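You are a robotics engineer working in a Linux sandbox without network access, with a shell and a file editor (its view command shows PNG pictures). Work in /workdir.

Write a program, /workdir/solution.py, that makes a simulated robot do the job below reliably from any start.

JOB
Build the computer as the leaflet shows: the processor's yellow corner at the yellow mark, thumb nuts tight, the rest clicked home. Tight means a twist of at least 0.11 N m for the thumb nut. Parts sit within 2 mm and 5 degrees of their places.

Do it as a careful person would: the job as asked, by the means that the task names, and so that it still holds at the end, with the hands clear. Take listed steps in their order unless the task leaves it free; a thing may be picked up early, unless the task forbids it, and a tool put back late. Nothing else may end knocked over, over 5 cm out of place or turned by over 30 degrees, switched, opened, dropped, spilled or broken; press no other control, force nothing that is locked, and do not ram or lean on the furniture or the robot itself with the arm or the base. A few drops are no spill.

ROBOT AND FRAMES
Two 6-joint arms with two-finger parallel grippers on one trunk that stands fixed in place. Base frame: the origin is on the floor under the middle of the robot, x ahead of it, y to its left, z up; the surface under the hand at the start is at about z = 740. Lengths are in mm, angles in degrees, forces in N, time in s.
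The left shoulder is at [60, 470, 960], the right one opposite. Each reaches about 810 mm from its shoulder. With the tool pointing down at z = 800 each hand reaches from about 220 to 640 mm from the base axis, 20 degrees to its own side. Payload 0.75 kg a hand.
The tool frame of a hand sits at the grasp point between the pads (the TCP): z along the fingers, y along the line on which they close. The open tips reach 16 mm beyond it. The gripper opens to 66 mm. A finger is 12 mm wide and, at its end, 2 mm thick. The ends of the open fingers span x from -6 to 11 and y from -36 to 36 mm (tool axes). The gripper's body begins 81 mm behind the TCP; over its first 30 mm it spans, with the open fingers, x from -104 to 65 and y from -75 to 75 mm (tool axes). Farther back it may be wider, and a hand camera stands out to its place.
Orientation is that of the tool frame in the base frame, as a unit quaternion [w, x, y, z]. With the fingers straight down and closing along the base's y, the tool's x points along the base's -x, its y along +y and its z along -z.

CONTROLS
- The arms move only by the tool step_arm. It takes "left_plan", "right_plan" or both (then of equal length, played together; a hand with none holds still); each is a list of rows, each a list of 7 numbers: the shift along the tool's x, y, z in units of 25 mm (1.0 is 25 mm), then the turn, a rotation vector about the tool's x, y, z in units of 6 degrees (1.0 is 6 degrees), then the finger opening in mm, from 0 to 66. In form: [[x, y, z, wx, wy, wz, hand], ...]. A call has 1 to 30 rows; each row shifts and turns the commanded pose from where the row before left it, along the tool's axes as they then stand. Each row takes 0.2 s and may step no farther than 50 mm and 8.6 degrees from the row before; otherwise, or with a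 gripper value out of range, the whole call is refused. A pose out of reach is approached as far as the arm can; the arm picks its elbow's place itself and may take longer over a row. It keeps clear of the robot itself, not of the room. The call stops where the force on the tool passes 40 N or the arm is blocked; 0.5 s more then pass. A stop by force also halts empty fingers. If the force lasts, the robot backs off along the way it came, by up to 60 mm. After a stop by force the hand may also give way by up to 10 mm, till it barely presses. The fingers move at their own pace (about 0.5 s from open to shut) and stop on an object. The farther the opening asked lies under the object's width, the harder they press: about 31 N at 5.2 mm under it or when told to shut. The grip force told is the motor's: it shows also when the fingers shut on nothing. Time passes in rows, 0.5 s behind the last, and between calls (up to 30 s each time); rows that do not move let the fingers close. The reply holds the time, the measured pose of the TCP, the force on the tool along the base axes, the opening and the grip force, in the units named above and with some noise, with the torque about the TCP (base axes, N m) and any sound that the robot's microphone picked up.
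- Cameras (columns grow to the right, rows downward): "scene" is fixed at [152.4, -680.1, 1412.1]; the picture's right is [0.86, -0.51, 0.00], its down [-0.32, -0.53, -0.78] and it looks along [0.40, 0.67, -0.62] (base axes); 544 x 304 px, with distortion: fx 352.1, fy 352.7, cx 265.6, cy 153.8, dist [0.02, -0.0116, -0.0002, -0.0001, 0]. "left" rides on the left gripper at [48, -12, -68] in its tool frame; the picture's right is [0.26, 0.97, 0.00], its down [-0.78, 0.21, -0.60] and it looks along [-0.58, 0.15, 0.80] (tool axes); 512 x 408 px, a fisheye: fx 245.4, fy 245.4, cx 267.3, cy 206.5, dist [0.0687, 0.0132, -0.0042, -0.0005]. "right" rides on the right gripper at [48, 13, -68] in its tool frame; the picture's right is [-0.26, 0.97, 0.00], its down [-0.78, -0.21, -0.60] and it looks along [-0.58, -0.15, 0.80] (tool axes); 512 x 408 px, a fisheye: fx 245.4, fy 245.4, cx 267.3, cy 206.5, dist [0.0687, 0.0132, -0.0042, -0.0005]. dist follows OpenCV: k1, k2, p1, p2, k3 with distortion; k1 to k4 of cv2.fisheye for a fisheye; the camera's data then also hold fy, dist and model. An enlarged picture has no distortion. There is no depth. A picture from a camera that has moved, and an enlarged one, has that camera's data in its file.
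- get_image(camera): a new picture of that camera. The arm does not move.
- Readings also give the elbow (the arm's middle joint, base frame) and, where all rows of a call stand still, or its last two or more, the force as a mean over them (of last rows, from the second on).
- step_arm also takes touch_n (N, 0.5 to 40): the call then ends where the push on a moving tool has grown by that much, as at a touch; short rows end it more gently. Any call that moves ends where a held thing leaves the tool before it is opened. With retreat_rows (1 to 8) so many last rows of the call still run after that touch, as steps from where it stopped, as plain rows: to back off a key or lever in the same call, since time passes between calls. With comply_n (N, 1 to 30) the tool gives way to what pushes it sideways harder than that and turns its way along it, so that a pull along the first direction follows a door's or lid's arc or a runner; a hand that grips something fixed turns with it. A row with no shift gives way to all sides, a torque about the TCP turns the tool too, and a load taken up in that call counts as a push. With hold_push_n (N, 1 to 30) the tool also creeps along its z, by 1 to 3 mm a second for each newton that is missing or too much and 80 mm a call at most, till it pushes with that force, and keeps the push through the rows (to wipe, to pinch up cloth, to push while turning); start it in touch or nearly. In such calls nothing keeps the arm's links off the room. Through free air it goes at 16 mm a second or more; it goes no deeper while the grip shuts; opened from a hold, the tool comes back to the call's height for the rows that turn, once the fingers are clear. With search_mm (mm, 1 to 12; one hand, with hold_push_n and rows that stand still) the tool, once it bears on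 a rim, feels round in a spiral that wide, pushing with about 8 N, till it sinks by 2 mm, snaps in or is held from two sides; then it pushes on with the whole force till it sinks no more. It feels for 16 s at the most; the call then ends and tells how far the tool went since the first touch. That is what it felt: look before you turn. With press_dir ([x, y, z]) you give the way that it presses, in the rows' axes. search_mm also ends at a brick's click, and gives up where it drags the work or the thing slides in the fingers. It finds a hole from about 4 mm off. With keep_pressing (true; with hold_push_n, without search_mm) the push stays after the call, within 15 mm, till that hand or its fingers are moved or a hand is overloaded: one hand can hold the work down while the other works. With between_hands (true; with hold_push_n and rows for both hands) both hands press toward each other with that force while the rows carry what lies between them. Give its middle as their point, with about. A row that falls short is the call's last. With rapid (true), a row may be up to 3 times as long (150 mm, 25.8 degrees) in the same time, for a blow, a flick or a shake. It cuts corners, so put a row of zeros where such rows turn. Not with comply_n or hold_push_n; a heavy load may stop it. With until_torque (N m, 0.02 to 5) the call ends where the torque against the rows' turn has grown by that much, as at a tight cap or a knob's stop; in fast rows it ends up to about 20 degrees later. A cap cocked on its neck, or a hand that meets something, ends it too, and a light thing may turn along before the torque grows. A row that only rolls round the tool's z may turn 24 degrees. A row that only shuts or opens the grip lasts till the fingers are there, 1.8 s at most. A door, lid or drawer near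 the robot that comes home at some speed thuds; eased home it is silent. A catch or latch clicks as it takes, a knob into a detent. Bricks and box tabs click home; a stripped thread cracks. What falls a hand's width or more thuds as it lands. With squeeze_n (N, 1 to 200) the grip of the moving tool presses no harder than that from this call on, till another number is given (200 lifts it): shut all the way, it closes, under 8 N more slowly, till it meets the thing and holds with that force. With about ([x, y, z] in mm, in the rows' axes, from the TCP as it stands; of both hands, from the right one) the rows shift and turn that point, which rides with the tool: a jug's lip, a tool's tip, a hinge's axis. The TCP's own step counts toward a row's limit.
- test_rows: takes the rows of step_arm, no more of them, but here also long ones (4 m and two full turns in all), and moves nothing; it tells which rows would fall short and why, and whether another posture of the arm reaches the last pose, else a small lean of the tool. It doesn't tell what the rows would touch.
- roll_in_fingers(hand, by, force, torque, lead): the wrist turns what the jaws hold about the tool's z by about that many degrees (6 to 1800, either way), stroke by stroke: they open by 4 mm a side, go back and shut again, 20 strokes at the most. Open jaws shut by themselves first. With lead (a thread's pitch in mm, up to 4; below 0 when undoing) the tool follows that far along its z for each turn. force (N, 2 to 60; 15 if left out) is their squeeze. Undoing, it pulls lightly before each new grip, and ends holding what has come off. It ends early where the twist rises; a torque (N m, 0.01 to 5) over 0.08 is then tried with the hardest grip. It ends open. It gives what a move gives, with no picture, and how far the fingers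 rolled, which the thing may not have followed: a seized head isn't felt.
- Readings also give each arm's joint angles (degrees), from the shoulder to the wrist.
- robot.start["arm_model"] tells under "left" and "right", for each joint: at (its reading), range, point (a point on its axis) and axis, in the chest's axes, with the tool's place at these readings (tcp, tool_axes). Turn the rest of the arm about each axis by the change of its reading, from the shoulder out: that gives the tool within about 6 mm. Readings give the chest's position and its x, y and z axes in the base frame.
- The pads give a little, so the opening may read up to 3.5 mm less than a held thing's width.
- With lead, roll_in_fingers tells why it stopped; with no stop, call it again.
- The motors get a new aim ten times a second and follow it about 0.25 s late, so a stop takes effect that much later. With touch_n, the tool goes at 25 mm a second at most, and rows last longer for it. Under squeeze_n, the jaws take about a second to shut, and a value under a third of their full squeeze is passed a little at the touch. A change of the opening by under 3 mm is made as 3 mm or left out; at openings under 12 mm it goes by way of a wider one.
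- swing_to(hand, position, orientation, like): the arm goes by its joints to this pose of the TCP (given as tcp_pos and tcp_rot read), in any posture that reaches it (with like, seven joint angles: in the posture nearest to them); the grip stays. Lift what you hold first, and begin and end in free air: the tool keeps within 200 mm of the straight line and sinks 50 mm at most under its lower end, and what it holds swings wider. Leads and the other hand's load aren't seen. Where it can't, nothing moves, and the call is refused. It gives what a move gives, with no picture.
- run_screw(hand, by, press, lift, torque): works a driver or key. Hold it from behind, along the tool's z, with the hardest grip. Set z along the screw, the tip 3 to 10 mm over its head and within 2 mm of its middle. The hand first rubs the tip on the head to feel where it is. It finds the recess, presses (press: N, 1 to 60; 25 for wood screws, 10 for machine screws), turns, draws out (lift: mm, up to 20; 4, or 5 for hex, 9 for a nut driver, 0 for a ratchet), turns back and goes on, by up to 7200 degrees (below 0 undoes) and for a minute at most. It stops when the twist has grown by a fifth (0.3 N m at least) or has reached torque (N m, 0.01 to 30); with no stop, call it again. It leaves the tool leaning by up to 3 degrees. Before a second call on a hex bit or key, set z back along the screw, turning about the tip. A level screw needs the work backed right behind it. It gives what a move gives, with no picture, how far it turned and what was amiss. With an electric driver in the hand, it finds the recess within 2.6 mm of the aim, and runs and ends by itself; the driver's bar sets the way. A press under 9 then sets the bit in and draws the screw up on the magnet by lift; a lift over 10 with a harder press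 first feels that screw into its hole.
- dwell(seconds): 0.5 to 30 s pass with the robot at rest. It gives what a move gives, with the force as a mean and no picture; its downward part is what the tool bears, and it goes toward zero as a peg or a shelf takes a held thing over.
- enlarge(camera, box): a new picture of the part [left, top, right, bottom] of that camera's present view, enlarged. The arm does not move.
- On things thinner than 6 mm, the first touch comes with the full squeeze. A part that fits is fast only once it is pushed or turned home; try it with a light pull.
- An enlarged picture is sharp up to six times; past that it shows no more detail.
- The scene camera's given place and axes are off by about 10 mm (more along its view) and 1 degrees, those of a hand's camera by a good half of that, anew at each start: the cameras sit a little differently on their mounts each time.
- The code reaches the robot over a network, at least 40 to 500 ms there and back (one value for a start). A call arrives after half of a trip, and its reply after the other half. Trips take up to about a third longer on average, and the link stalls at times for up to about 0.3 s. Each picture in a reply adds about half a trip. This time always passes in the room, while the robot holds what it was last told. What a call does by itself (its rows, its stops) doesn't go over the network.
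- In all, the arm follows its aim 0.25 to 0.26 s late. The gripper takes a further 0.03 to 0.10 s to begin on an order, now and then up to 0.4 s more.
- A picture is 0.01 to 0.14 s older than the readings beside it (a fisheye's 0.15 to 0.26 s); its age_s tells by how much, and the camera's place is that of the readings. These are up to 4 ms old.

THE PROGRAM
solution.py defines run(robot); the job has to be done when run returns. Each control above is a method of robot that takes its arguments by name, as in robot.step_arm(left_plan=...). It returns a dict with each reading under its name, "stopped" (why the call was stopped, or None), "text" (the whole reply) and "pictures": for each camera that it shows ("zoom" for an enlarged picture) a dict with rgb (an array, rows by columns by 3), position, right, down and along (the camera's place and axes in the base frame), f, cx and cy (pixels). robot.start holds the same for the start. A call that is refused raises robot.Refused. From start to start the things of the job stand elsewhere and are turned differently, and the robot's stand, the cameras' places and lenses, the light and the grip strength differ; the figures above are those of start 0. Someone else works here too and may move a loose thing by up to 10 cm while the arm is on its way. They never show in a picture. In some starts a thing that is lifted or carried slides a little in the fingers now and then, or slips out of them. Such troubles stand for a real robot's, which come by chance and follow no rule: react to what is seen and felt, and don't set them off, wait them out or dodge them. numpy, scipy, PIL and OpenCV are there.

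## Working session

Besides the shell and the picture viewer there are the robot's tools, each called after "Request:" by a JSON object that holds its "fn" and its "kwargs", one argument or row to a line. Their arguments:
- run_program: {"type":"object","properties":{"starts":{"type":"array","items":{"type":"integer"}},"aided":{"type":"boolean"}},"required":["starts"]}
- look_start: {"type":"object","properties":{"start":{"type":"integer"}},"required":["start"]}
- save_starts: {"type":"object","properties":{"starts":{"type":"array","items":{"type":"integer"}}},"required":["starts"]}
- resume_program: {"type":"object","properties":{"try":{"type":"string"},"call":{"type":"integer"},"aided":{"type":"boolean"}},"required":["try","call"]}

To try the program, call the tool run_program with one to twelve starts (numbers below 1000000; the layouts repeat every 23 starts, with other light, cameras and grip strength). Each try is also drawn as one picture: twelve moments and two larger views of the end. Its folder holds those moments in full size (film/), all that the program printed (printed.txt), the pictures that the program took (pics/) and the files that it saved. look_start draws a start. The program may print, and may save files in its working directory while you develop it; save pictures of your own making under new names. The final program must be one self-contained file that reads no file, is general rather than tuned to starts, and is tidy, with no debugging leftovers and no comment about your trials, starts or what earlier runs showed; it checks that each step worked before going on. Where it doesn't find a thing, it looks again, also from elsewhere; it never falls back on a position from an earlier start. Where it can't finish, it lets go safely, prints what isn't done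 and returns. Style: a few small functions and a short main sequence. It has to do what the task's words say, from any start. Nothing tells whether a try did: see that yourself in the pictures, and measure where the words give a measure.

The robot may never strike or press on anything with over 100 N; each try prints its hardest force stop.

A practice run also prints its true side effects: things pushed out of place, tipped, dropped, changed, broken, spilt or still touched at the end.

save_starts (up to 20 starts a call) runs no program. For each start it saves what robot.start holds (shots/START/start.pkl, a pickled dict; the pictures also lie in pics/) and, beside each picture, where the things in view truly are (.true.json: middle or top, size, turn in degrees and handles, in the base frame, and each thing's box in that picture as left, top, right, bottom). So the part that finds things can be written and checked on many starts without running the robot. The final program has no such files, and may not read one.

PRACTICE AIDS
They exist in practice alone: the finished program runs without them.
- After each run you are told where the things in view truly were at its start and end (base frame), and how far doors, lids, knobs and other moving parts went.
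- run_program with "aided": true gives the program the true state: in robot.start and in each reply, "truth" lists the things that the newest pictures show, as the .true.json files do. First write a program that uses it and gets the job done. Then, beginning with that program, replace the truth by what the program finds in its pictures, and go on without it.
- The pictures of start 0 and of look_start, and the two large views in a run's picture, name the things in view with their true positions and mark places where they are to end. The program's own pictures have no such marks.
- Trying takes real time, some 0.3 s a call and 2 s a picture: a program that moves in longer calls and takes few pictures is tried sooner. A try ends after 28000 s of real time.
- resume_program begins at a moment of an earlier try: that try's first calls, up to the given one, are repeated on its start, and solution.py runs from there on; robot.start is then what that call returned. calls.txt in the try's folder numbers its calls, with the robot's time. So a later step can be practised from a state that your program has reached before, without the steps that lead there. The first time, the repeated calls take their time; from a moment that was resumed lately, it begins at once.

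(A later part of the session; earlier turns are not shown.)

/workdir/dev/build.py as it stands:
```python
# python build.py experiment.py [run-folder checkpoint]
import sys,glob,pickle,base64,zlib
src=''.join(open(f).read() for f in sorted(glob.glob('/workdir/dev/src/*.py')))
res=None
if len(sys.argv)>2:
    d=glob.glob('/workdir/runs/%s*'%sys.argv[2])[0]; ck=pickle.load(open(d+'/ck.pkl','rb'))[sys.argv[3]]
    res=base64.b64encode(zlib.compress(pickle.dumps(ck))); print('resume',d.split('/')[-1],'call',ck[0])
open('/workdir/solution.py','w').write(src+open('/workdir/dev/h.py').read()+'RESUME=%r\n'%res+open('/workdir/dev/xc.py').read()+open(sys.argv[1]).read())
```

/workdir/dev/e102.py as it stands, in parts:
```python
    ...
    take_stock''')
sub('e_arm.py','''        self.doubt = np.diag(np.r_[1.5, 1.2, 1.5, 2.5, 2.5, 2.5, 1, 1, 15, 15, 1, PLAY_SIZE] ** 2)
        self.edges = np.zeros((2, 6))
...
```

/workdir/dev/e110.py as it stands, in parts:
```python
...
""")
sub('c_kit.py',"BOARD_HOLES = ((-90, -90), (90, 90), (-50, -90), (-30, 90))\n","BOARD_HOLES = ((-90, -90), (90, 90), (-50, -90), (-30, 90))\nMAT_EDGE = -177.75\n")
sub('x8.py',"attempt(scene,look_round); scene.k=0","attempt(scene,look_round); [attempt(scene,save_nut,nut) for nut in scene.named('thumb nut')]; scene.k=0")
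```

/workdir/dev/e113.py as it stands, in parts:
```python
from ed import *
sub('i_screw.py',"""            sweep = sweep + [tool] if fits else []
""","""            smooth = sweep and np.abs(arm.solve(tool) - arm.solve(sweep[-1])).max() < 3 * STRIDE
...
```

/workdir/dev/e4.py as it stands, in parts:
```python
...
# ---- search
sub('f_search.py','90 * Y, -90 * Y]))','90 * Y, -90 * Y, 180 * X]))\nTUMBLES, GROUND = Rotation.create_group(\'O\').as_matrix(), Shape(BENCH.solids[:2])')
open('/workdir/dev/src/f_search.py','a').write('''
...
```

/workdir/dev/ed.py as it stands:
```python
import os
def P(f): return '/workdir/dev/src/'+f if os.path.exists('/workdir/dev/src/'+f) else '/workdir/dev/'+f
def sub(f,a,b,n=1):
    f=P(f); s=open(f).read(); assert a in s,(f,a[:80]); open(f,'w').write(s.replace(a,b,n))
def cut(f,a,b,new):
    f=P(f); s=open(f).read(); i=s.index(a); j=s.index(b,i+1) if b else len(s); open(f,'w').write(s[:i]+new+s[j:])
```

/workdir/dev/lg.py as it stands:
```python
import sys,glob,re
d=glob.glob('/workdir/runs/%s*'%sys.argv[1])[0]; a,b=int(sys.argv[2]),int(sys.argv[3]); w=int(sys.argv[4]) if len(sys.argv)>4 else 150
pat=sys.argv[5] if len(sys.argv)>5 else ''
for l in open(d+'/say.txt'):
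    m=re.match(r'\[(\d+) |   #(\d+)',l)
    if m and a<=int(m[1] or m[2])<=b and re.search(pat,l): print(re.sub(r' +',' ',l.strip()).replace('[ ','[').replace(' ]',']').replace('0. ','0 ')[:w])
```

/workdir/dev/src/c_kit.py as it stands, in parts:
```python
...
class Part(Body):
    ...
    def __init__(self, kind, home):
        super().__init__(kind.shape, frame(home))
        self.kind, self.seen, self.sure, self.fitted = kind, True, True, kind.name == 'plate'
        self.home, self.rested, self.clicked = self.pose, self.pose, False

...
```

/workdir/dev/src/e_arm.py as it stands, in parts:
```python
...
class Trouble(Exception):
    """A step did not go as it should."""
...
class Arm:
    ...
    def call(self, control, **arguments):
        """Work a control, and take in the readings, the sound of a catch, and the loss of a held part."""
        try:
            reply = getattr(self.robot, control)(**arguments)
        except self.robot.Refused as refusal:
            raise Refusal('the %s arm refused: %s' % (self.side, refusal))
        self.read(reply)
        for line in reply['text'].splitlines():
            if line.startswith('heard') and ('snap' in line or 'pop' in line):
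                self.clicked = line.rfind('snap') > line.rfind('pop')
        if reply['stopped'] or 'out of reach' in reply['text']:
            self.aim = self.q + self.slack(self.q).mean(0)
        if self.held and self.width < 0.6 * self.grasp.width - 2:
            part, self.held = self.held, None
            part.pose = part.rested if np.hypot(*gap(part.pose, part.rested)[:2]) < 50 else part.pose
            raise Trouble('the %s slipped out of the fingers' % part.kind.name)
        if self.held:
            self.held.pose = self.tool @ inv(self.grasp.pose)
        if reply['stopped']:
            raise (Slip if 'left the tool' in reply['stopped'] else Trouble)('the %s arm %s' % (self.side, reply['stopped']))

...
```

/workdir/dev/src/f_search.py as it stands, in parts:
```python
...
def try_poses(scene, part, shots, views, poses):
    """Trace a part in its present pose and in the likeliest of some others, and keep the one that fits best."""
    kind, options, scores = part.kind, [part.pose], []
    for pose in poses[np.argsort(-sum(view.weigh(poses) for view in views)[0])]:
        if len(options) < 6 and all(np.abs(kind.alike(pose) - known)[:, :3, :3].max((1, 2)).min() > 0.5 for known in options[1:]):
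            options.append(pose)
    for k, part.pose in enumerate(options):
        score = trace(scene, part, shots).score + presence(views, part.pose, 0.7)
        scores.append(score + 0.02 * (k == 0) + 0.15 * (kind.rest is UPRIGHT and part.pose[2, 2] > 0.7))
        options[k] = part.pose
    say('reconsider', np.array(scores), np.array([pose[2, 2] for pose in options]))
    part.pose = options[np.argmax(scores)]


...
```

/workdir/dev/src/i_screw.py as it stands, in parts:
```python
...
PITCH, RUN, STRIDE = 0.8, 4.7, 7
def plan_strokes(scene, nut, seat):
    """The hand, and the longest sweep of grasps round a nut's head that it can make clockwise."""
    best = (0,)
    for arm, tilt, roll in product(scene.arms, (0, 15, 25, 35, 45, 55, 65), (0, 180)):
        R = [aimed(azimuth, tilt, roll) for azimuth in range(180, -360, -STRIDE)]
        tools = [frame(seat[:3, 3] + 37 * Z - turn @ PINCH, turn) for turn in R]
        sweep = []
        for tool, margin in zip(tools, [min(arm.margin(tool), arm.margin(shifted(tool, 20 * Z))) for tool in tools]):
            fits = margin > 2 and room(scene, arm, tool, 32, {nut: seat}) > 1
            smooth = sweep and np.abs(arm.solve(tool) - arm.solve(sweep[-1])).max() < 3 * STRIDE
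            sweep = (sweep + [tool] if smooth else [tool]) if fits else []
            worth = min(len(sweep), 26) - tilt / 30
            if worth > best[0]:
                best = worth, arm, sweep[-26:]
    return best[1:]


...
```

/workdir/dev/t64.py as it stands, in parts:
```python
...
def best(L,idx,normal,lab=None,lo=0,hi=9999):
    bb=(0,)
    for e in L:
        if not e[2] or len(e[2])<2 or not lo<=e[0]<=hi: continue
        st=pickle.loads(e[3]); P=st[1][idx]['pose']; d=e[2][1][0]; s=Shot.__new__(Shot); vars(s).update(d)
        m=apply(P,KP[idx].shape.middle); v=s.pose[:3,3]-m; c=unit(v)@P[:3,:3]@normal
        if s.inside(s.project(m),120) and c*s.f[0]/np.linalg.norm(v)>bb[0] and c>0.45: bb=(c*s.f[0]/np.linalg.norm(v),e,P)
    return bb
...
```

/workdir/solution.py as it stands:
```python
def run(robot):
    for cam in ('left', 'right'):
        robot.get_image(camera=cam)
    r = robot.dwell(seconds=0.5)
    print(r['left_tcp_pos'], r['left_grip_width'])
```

View /workdir/v/a.png

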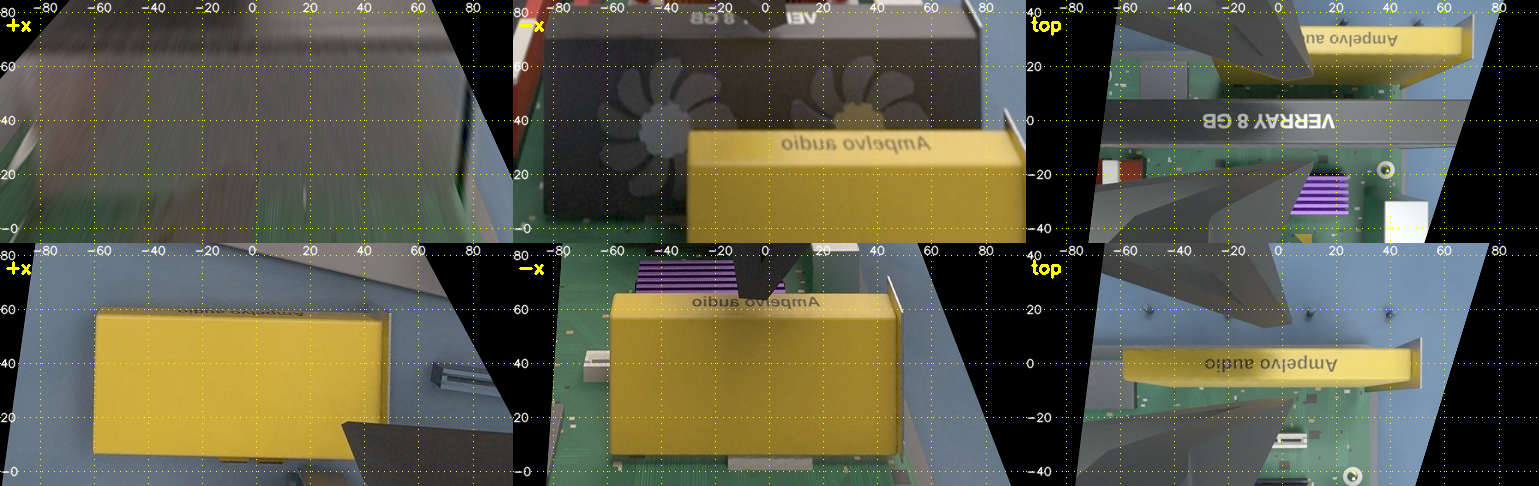

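```bash
cd /workdir/dev; cat > e114.py <<'EOF'
from ed import *
sub('i_screw.py',"< 3 * STRIDE","< 5 * STRIDE")
sub('e_arm.py',"""        if self.held and self.width < 0.6 * self.grasp.width - 2:
            part, self.held = self.held, None
            part.pose = part.rested if np.hypot(*gap(part.pose, part.rested)[:2]) < 50 else part.pose
            raise Trouble('the %s slipped out of the fingers' % part.kind.name)
        if self.held:
            self.held.pose = self.tool @ inv(self.grasp.pose)
""","""        if part := self.held:
            part.pose = part.carried = self.tool @ inv(self.grasp.pose)
            if self.width < 0.6 * self.grasp.width - 2:
                self.held, part.pose = None, part.rested if np.hypot(*gap(part.pose, part.rested)[:2]) < 50 else part.pose
                raise Trouble('the %s slipped out of the fingers' % part.kind.name)
""")
sub('c_kit.py',"self.home, self.rested, self.clicked = self.pose, self.pose, False","self.home, self.rested, self.carried, self.clicked = self.pose, self.pose, np.zeros((4, 4)), False")
sub('f_search.py','''    """Trace a part in its present pose and in the likeliest of some others, and keep the one that fits best."""
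''','''    """Trace a part in its present pose and in the likeliest of some others, and keep the one that fits best.

    A long part that has left the fingers is unlikely to have turned end for end.
    """
''')
sub('f_search.py',"""        scores.append(score + 0.02""","""        score += 0.04 * (kind.rest is None) * (part.pose * part.carried)[:3, :3].sum()
        scores.append(score + 0.02""")
EOF
python e114.py; python lg.py 052_start413 1330 1720 190 | grep -v -E "spot|locate| try|travel|settled|slide|build|reconsider" | cut -c1-170 | awk 'NR<75'
```

```text
[1336 2794s] gape 7.0
[1341 2803s] pick look 0.73 [-0.88 -0.36 0.36 -0.42 0.9 -0.63]
[1345 2808s] pick look 0.69 [1.07 -0.15 -0.25 0.17 -0.9 0.56]
[1354 2819s] at grasp [-0.22 -0.13 2.73 0.2 -0.26 -0.01]
[1355 2820s] gripped 5.8 [0.24 -0.14 3.43 0.15 -0.38 0.03] [-0.7 0 0.]
[1365 2831s] sight True [np.True_, np.True_] [-0.69 2.36 31.11 -0.04 -0.45 0.27] [-1.45 -0.05 2.6 0.28 -0.22 -0.03]
[1372 2840s] sight True [np.True_, np.True_] [-0.46 0.08 9.63 0.7 -0.18 0.14] [-0.92 -0.08 2.09 -0.7 0.03 -0.]
[1381 2850s] sight True [np.True_, np.True_] [0.75 0.82 10.94 -0.84 -0.13 0.26] [-1.38 -0.23 2.16 -0.1 0.14 -0.09]
[1389 2859s] sight True [np.True_, np.True_] [1.66 -0.87 11.77 -0.18 -0.05 -0.21] [-2.04 -0.04 2.23 -0.05 0.25 -0.19]
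[1400 2872s] peck 0 [1.34 0.55 3.33 -0.25 -0.61 -0.02] [2.2 2.2 2.2]
[1401 2874s] press 8 [63.57 -56.46 22.89] [0.4 0.7 14.3] 5.8 65.12
[1402 2876s] press 14 [63.75 -56.79 22.8] [1.2 -0.2 19.7] 5.8 65.02
[1403 2877s] press 20 [63.58 -57.42 21.62] [3.5 1.2 23.7] 5.8 64.96
[1404 2879s] press 26 [58.25 -57.98 7.58] [5.7 4. 24.1] 5.9 65.8
[1411 2884s] sight True [np.True_, np.True_] [-0.51 0.7 1.22 1.99 -1.06 -0.07] [-5.33 -0.63 -12.94 -0.78 3.92 -1.18]
[1420 2899s] DONE memory stick True False [-1.63 2.3 -0.63 5.16 1.49 -0.64]
[1420 2899s] TROUBLE the memory stick does not sit right
[1434 2922s] study 0.81 [61.74 -55.48 40.57] [-0 0.04 1.] 5.8
[1439 2928s] study 0.74 [61.71 -55.33 41.55] [-0 0.01 1.] 5.76
[1439 2928s] push left 0.46 30.0
[1460 2974s] press 8 [62.04 -53.98 59.31] [0.6 0.2 13.5] 0.0 54.35
[1461 2976s] press 14 [62.26 -52.91 58.8] [0.2 0 17.7] 0.0 54.28
[1462 2977s] press 20 [62.35 -51.54 58.04] [-0.1 -0.1 25.9] 0.0 54.25
[1463 2979s] press 26 [62.46 -51.01 57.72] [-0.5 0.3 34.3] 0.0 54.27
[1464 2981s] press 32 [62.38 -50.72 57.4] [0.4 -0.1 39.4] 0.0 54.31
[1466 2985s] TROUBLE the memory stick does not click
[1481 3009s] study 0.88 [61.16 -55.18 44.17] [0.03 -0.02 1.] 5.02
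[1487 3021s] study 0.66 [62.63 -58.38 41.6] [-0.02 0.14 0.99] 5.36
[1487 3021s] INSTALL memory stick left 1.44 [-9.05 0 36.16 166.3 -0 68.88] 45.0 6.995547709589765
[1494 3042s] gape 11.0
[1499 3047s] pick look 0.88 [0.02 -0.11 1.02 -0.25 1.12 -0.16]
[1503 3052s] pick look 0.79 [-0.41 0.02 0.33 -0.23 0.59 -0.19]
[1507 3058s] at grasp [0.18 -0.24 0.41 -0 -0.05 -0.25]
[1508 3059s] gripped 6.0 [0.46 3.13 -0.09 0.57 0.19 0.2] [-2.4 3.6 0.]
[1518 3070s] sight True [np.True_, np.True_] [-1.41 3.36 29.76 0.75 0.21 -0.04] [0.25 0.05 0.32 0.06 -0.31 -0.19]
[1526 3079s] sight True [np.True_, np.True_] [-0.42 -0.05 11.2 0.22 -0.19 -0.14] [0.46 0.26 0.16 -0.31 -0.08 0.07]
[1537 3092s] peck 0 [0.16 -0.93 0.61 -0.05 -0.89 -0.97] [0.4 -1.7 6.5]
[1538 3094s] press 8 [62.37 -56.68 22.5] [0.8 -0.8 12.6] 5.8 61.24
#1539 step_arm: heard: snap
[1539 3095s] press 14 [62.35 -57.3 21.41] [2.8 -1. 16.1] 5.8 61.38
[1548 3104s] DONE memory stick True True [-0.01 -0.74 -0.42 -0.93 0.14 -0.31]
[1548 3104s] STEP 9 True wall 3308 cpu 500
[1549 3106s] checkpoint s9
[1549 3106s] INSTALL memory stick right 3.31 [-37.42 0 38.09 173.87 -0 46.59] 30.0 4.9180491526880985
[1559 3127s] gape 11.0
[1567 3146s] pick look 0.75 [-0.38 -0.29 -1.12 -1.34 1.41 -0.01]
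[1571 3151s] pick look 0.65 [0.45 -0.14 -0.67 0.05 0.27 0.03]
[1573 3155s] at grasp [-0.12 0.12 0.44 -0 -0.31 0.09]
[1574 3156s] gripped 5.8 [-0.22 -0.07 0.26 0.03 -0.48 -0.16] [1.7 1.7 0.8]
#1575 step_arm: stopped in row 6 (right hand): the held thing left the tool; the commanded pose is now the measured one
[1575 3158s] TROUBLE the memory stick slipped out of the fingers
[1589 3176s] study 0.45 [89.33 -237.75 19.39] [0.01 0.04 1.] -0.14
[1594 3185s] found 0.2 [84.67 -259.58 7.33] [-0.03 0.97 0.26]
[1594 3185s] study 0.39 [84.67 -259.58 7.33] [-0.03 0.97 0.26] -178.11
[1599 3194s] study 0.7 [86. -256.61 6.51] [0.01 -0.99 -0.14] 0.31
[1599 3194s] hand-over plan 20
[1599 3194s] TROUBLE no hand can take the memory stick to its place
[1612 3225s] study 0.68 [84.87 -258.1 7.57] [-0.01 -0.99 -0.14] -0.23
[1618 3234s] study 0.71 [85.86 -256.72 5.74] [0.01 -0.99 -0.1] 0.38
[1618 3234s] hand-over plan 20
[1618 3234s] TROUBLE no hand can take the memory stick to its place
[1632 3274s] study 0.77 [83.67 -256.51 9.53] [-0 -0.99 -0.12] 0.08
[1638 3286s] study 0.74 [86.16 -256.71 6.95] [0.01 -1. 0.04] 0.33
[1638 3286s] hand-over plan 20
[1638 3286s] TROUBLE no hand can take the memory stick to its place
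[1651 3319s] study 0.82 [86.04 -256.7 7.62] [-0 -1. 0.08] -0.11
[1656 3327s] study 0.65 [86.09 -257.36 7.2] [-0 -0.98 -0.18] -0.18
[1656 3327s] hand-over plan 9.86
[1656 3327s] HAND OVER right [-50 12.3 18. 0 127.28 -127.28] [9.05 0 31.16 -0 -135. -0.] [-157.86 -82.54 140 -90.9 108.33 -17.6]
[1656 3327s] gape 11
[1661 3349s] pick look 0.76 [-1.01 0.71 1.14 -2.39 1.44 0.16]
[1665 3353s] pick look 0.79 [-0.78 -0.07 0.56 -0.83 -0.16 -0.07]
[1666 3356s] at grasp [0.24 -0.08 -0.37 -0.01 0.13 0.06]
[1667 3358s] gripped 34.8 [0.93 -1.02 -0.95 -0.07 -0.03 0.08] [-0.3 -0.4 1.2]
```

```bash
cd /workdir/dev; python lg.py 052_start400 1380 1680 190 | grep -E "INSTALL|TROUBLE|peck|DONE|gripped|DRAG" | cut -c1-150; python lg.py 052_start406 360 380 190 | grep -v -E " try|spot" | cut -c1-170; python lg.py 052_start404 350 368 190 | grep -v -E " try|spot|locate" | cut -c1-170;  python lg.py 052_start395 1350 1385 190 | grep -v -E " try|locate" | cut -c1-170
```

```text
[1392 2897s] peck 3 [0.93 1.35 2.44 -0.38 -0.4 -0.27] [2.2 2.5 4.8]
[1418 2925s] peck 4 [1.92 0.48 4.74 0.95 -1.33 -0.04] [1.5 1.9 6.1]
[1429 2935s] peck 5 [1.73 1.08 4.27 0.17 -0.26 0.07] [0.9 0.7 1.9]
[1439 2944s] peck 6 [0.68 1.7 4.33 0.55 -0.7 0.58] [3.3 2.5 0.8]
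[1448 2952s] peck 7 [2.01 -0.18 4.61 0.92 -1.38 -0.23] [-2.7 -3.3 2.9]
[1480 2983s] peck 8 [1.35 0.33 4.3 0.54 -0.67 -0.06] [4. 2.6 4.4]
[1493 2994s] peck 9 [0.85 0.62 4.44 0.42 -1.15 0.66] [3.6 4.9 1.1]
[1501 3002s] peck 10 [0.99 0.84 4.55 0.15 -0.72 0.44] [3.9 3.4 2.6]
[1513 3012s] peck 11 [0.31 0.63 4.82 1.12 -1.19 0.54] [2.3 3.2 1.9]
[1530 3028s] peck 12 [0.11 0.22 3.91 -0.81 0.05 1.5] [-3.3 -2.2 1.5]
[1557 3056s] peck 13 [0.84 2.29 3.46 0.67 -1.15 0.43] [3. 3.5 2.]
[1576 3078s] peck 14 [1.26 -2.39 4.35 0.72 -1.52 -0.15] [-3.7 -2.7 2.9]
[1586 3087s] peck 15 [-0.06 2.87 3.09 0.51 -0.78 0.55] [2.8 3.4 4.]
[1599 3105s] TROUBLE the memory stick does not go into its place
[1637 3171s] gripped 5.8 [-0.47 0.03 -0.04 0.18 -0.25 -0.04] [-0.4 0.7 0.2]
[1666 3213s] gripped 5.8 [0.82 0.93 0.02 0.15 -0.1 0.2] [-0.6 -2.9 0.6]
[1673 3224s] INSTALL memory stick right 0.54 [-5.58 -0.53 35.14 0.76 123.69 2.01] 56.32 12.991893065687734
[360 755s] locate left 16 True 1.3 0.45 407 6.9
[360 755s] locate left 16 True 1.3 0.47 514 1.25
[360 755s] pick look 0.74 [-1.09 -0.15 -3.22 0.34 -0.5 -0.62]
[364 759s] locate left 16 True 1.3 0.46 264 3.16
[364 759s] locate left 16 True 1.3 0.48 486 2.03
[364 759s] pick look 0.62 [0.53 0.9 -1.33 -0.34 0.21 -0.12]
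[366 763s] at grasp [-0.28 -0.29 1.14 0.17 -0.03 0.17]
[367 764s] gripped 16.2 [-0.22 -0.68 1.56 0.06 -0.03 0.24] [0 0.9 1.]
[368 766s] travel left thumb nut 44.4 134.4 95.96
[375 779s] locate left 3 False 1.3 0.83 273 56.51
[375 779s] locate left 3 False 3 0.83 269 70.26
[375 779s] locate left 16 False 1.3 0.49 227 50.66
[375 779s] locate left 16 False 3 0.74 291 69.81
[375 779s] locate left 1 False 1.3 0.48 46 1.25
[377 781s] locate right 3 False 1.3 0.0 0 0.0
[377 781s] locate right 3 False 3 0.0 0 0.0
[377 781s] locate right 16 True 1.3 0.79 508 0.84
[377 781s] slide 0.6 143 0.6 [0 0 0 0 0 0.]
[377 781s] TROUBLE the plate is not where it was
[354 789s] pick look 0.7 [-0.27 -1.15 0.31 -1.37 -0.11 -0.06]
[358 794s] pick look 0.73 [0.07 0.93 -0.21 -0.16 -0 -0.25]
[367 804s] at grasp [2.14 -2.88 7.41 -0.66 -0.48 -0.]
[367 804s] TROUBLE something is in the way of the fingers
[1352 3045s] build 0.68 [0.14 -0.11 -0.51 -0.01 -0.02 -0.03] [-11.3 -33.9 0 0 0 0.74]
[1355 3047s] gape 11
[1355 3047s] travel right None 230.5 124.52 109.52
[1360 3058s] pick look 0.23 [-4.09 -0.33 -0.18 0.35 -0.43 -3.54]
[1360 3058s] TROUBLE the graphics card is not where it was
[1363 3064s] travel right None 141.91 141.91 195.33
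[1367 3072s] build 0.79 [-0.91 0.45 -0.62 0.01 0.03 -0.13] [-12.19 -33.11 0 0 0 0.61]
[1369 3074s] build 0.79 [-0.05 -0.15 -0.52 0.02 0.03 -0.01] [-12.22 -33.05 0 0 0 0.6]
[1369 3074s] travel right None 194.42 176.95 176.95
[1374 3081s] spot graphics card 0.09
[1374 3081s] study 0.9 [-19.82 -317.16 40.32] [-0.01 -0.01 1.] -0.11
[1374 3081s] travel right None 176.65 157.28 157.28
[1379 3090s] spot graphics card 0.01
[1379 3090s] study 0.77 [-19.81 -317.13 40.44] [-0.01 -0.01 1.] -0.1
[1379 3090s] INSTALL graphics card right 0.32 [0 -1.69 64.89 -113.44 113.44 25.15] 25.0 13.498496101629968
[1379 3090s] travel left None 175.91 175.91 253.66
[1383 3097s] build 0.67 [1.91 -0.45 -0.3 -0.04 0.03 0.4] [-10.89 -33.65 0 0 0 0.94]
```

```bash
cd /workdir/dev; ls; wc -l src/*; ls /workdir/runs | tail -20
```

```text
ba.py
base0.py
bodyF.pkl
build.py
dv.py
e1.py
e101.py
e102.py
e103.py
e104.py
e105.py
e106.py
e107.py
e108.py
e109.py
e110.py
e111.py
e112.py
e113.py
e114.py
e2.py
e3.py
e4.py
e5.py
ed.py
final.py
final_v1.py
final_v2.py
final_v3.py
geom.py
h.py
he29.pkl
head.txt
ix.py
kin.py
kit.py
kit_p.py
kit_p2.py
kit_p3.py
kit_p4.py
kit_p5.py
lg.py
lib.py
mont.py
o1.txt
o2.txt
p1.py
p2.py
p3.py
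picks.pkl
poses29.pkl
poses29_a.pkl
sm.py
src
src_bak1
src_bak2
src_bak3
src_bak4
src_bak5
src_bak6
src_bak_046
src_bak_050
st.py
t1.py
t10.py
t100.py
t101.py
t102.py
t103.py
t11.py
t12.py
t13.py
t14.py
t15.py
t16.out
t16.py
t17.py
t18.py
t19.py
t2.py
t20.py
t21.py
t22.py
t23.py
t24.py
t25.py
t26.py
t27.py
t28.py
t29.py
t3.py
t30.py
t31.py
t32.py
t33.py
t34.py
t35.py
t36.py
t37.py
t38.py
t39.py
t4.py
t40.py
t41.py
t42.py
t43.py
t44.py
t45.py
t46.py
t47.py
t48.py
t49.py
t5.py
t50.py
t51.py
t52.py
t53.py
t54.py
t55.py
t56.py
t57.py
t6.py
t60.py
t61.py
t62.py
t63.py
t64.py
t65.py
t66.py
t67.py
t7.py
t70.py
t71.py
t72.py
t73.py
t74.py
t75.py
t76.py
t77.py
t78.py
t8.py
t80.py
t81.py
t82.py
t83.py
t84.py
t9.py
t90.py
t91.py
t92.py
t93.py
t94.py
t95.py
t96.py
t97.py
t98.py
t99.py
vc.py
vision.py
vl.py
vw.py
x1.py
x10.py
x11.py
x12.py
x13.py
x14.py
x2.py
x3.py
x4.py
x5.py
x6.py
x7.py
x8.py
x9.py
xc.py
   216 src/a_geom.py
   208 src/b_vision.py
   250 src/c_kit.py
    70 src/d_kin.py
   304 src/e_arm.py
   183 src/f_scene.py
   167 src/f_search.py
   314 src/g_plan.py
   358 src/h_skills.py
    61 src/i_screw.py
   114 src/j_drag.py
   168 src/k_main.py
  2413 total
051_start225
051_start317
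051_start345
051_start354
051_start363
051_start367
052_start391
052_start395
052_start397
052_start400
052_start402
052_start403
052_start404
052_start406
052_start407
052_start410
052_start412
052_start413
053_start407
054_start407
```

```bash
cd /workdir/dev; python final.py /tmp/final_check.py; wc /tmp/final_check.py; python build.py x8.py; wc /workdir/solution.py; cat x8.py; cat src/k_main.py
```

```text
unused globals set()
unused methods []
unused attrs set()
unused in find_build {'azimuth'}
2378 lines; longest 139
  2377  15692 118807 /tmp/final_check.py
  2492  16196 125598 /workdir/solution.py
def experiment(scene):
    if not RESUME: begin(scene); attempt(scene,look_round); [attempt(scene,save_nut,nut) for nut in scene.named('thumb nut')]; scene.k=0; scene.bad=[]
    for k,seat in list(enumerate(STEPS[:LAST]))[scene.k:]:
        if k in (5,6,8) and 4 in scene.bad or k==4 and 3 in scene.bad: scene.bad.append(k); continue
        ok=do_step(scene,k); say('STEP',k,ok,'wall %.0f cpu %.0f'%(time.time()-T0,time.process_time()))
        scene.k=k+1
        if not ok: scene.bad.append(k)
        if not ok: let_go(scene)
        checkpoint('s%d'%k)
        if not ok and k==0: break
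    let_go(scene)
    builtins.print('failed steps',scene.bad)
T0=time.time()
LAST=16; WALL=6000


# ---------------------------------------------------------------- the job

def free_hand(scene, arm):
    """Draw a hand clear; it keeps a part that it holds, unless that has clicked home."""
    if arm.held and arm.clicked:
        arm.held.clicked, arm.held = True, None
    if not arm.held and arm.opening == 0 and arm.width > 2:
        arm.grip(arm.width + 11)
    arm.regain()
    if arm.meeting:
        withdraw(scene, arm)
    elif arm.tool[2, 3] < 120:
        arm.move(shifted(arm.tool, 35 * Z), 5)


def recover(scene, trouble):
    """Free both hands, note where they met with trouble, and look where the plate is."""
    print('Trouble:', trouble)
    say('TROUBLE', trouble); snap('trouble')
    for arm in scene.arms:
        arm.mishaps.append(arm.tool)
    for _ in range(4):
        try:
            for arm in scene.arms:
                free_hand(scene, arm)
            for arm in scene.arms:
                if arm.held:
                    check_hold(scene, arm)
            return find_build(scene)
        except Trouble as more:
            print('Trouble:', more)
            say('TROUBLE2', more)


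def let_go(scene):
    """Put down what is still held, and take both hands out of the way."""
    for arm, _ in product(scene.arms, range(3)):
        try:
            if arm.held:
                put_away(scene, arm)
        except Trouble as trouble:
            recover(scene, trouble)
    for arm in scene.arms:
        with suppress(Trouble):
            if arm.held:
                arm.lower(shifted(arm.tool, (16 - arm.tool[2, 3]) * Z), PINCH, 0)
                release(arm)
        with suppress(Trouble):
            park(scene, arm)


def choose(scene, steps):
    """Of the parts that fit the first of these steps, the one that leaves the easiest ones for the later steps."""
    seats = [seat for seat in steps if seat.name == steps[0].name]
    parts = [part for part in scene.named(steps[0].name) if not part.fitted]
    starts = [Stop(scene, part, part.kind.usual) for part in parts if len(parts) > 1]
    most = 15 if parts[0].kind.rest is None else 6
    costs = {(seat, start.part): min(Carry(scene, start, scene.goal(seat), seat.force, most).cost, most) if start.part.seen else most + 3
             for seat in seats for start in starts}
    return min(permutations(parts), key=lambda order: sum(
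        costs.get(pair, 0) * (1.1 if pair[0] is steps[0] else 1) for pair in zip(seats, order)))[0]


def misfit(part, goal):
    """How far a part's foot is beside and above a goal, and how far the corners are off for its lean."""
    goal = part.like(goal)
    *aside, height = gap(part.pose, goal)[:3]
    return np.hypot(*aside), height, np.linalg.norm(gap(part.pose, goal)[3:])


def in_seat(scene, seat, part):
    """Whether a part is in its seat, but for a last push or turn."""
    aside, height, lean = misfit(part, scene.goal(seat))
    if part.kind.name == 'thumb nut':
        return aside < 4.5 and -RUN - 3 < height < seat.inside + 1.5 and lean < 10
    if seat.force:
        return part.clicked or (aside < 2.5 and -2.5 < height < seat.inside + 1 and lean < 8)
    return aside < 2 and -2.5 < height < 1.6 and lean < 3.5


def secure(scene, seat, part):
    """Tighten a part or click it home, and check that it is."""
    host, goal = scene.named(seat.host)[0], part.like(scene.goal(seat))
    if part.kind.name == 'thumb nut':
        goal = shifted(goal, -RUN * Z)
        arm, tight, left = screw(scene, part, goal, np.clip(misfit(part, goal)[1] + 1.5, 0, RUN), host)
        scene.track_build(scene.other(arm), 3)
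        part.pose = goal = shifted(part.like(scene.goal(seat)), -RUN * Z)
        seen = inspect(scene, arm, part, host)
        say('screwed', tight, left, seen, misfit(part, goal))
        if not (tight and left < 0.8 or seen and misfit(part, goal)[1] < (2.5 if tight else 1.5)):
            raise Trouble('the thumb nut is not down')
    elif seat.force and not part.clicked and not push_home(scene, part, seat, host):
        raise Trouble('the %s does not click' % part.kind.name)
    part.pose, part.sure, part.fitted = goal, True, True


def fit_part(scene, seat, part):
    """Go on with a step from whatever is there, till its part is fast in its seat."""
    if not part.sure and not scene.holder(part):
        find(scene, part)
    if scene.holder(part) or not in_seat(scene, seat, part):
        install(scene, seat, part)
    if not in_seat(scene, seat, part):
        raise Trouble('the %s does not sit right' % seat.name)
    secure(scene, seat, part)


def attempt(scene, action, *arguments):
    """Try something several times, with a recovery after each trouble; tells whether it worked."""
    for arm in scene.arms:
        arm.mishaps = []
    for _ in range(8):
        try:
            action(scene, *arguments)
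            return True
        except Trouble as trouble:
            recover(scene, trouble)
    return False


def look_round(scene):
    """Check each camera's place on its hand against several backgrounds, and see where the parts are."""
    for arm in scene.arms:
        before = arm.eye
        scene.calibrate_eye(arm, tour(scene, arm))
        if np.linalg.norm(gap(arm.eye, before)[:3]) > 2:
            arm.doubt = FIRST_DOUBT
    take_stock(scene, survey(scene))


def teeters(scene, nut):
    """Whether a nut leans on the mat's edge by no more than the rim of its tip."""
    near = nut.seen and nut.rolls and nut.middle[0] < MAT_EDGE - 5 and study(scene, nut)
    say('edge nut', near, nut.pose[:3, 3], nut.pose[:3, 2])
    return near and nut.pose[0, 3] < MAT_EDGE and nut.pose[2, 2] < -0.02


def save_nut(scene, nut):
    """Move a nut that is about to roll off the table onto the mat."""
    if scene.holder(nut) or teeters(scene, nut):
        start, spots = Stop(scene, nut, nut.kind.every), [spot for spot in free_spots(scene, nut) if spot[0, 3] < -130]
        carry = min((Carry(scene, start, spot) for spot in spots[:20]), key=lambda option: option.cost)
        say('SAVE', carry.cost, carry.arm.side, untwist(carry.end), untwist(carry.grasp.pose))
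        if carry.cost < np.inf:
            pick(scene, carry.arm, nut, carry.grasp)
            set_down(scene, carry.arm, carry.end)
        elif scene.holder(nut):
            put_away(scene, scene.holder(nut))


def do_step(scene, index):
    """Do one of the leaflet's steps; the plate is drawn within reach before each stage of the build."""
    if index in STAGES:
        bring_within_reach(scene, *STAGES[index])
    return attempt(scene, fit_part, STEPS[index], choose(scene, STEPS[index:]))


def run(robot):
    scene, done = Scene(robot), 0
    begin(scene)
    if attempt(scene, look_round) and all(attempt(scene, save_nut, nut) for nut in scene.named('thumb nut')):
        while done < len(STEPS) and do_step(scene, done):
            done += 1
    let_go(scene)
    print('Not fitted: ' + ', '.join(seat.name for seat in STEPS[done:]) if STEPS[done:] else 'The computer is built.')
```

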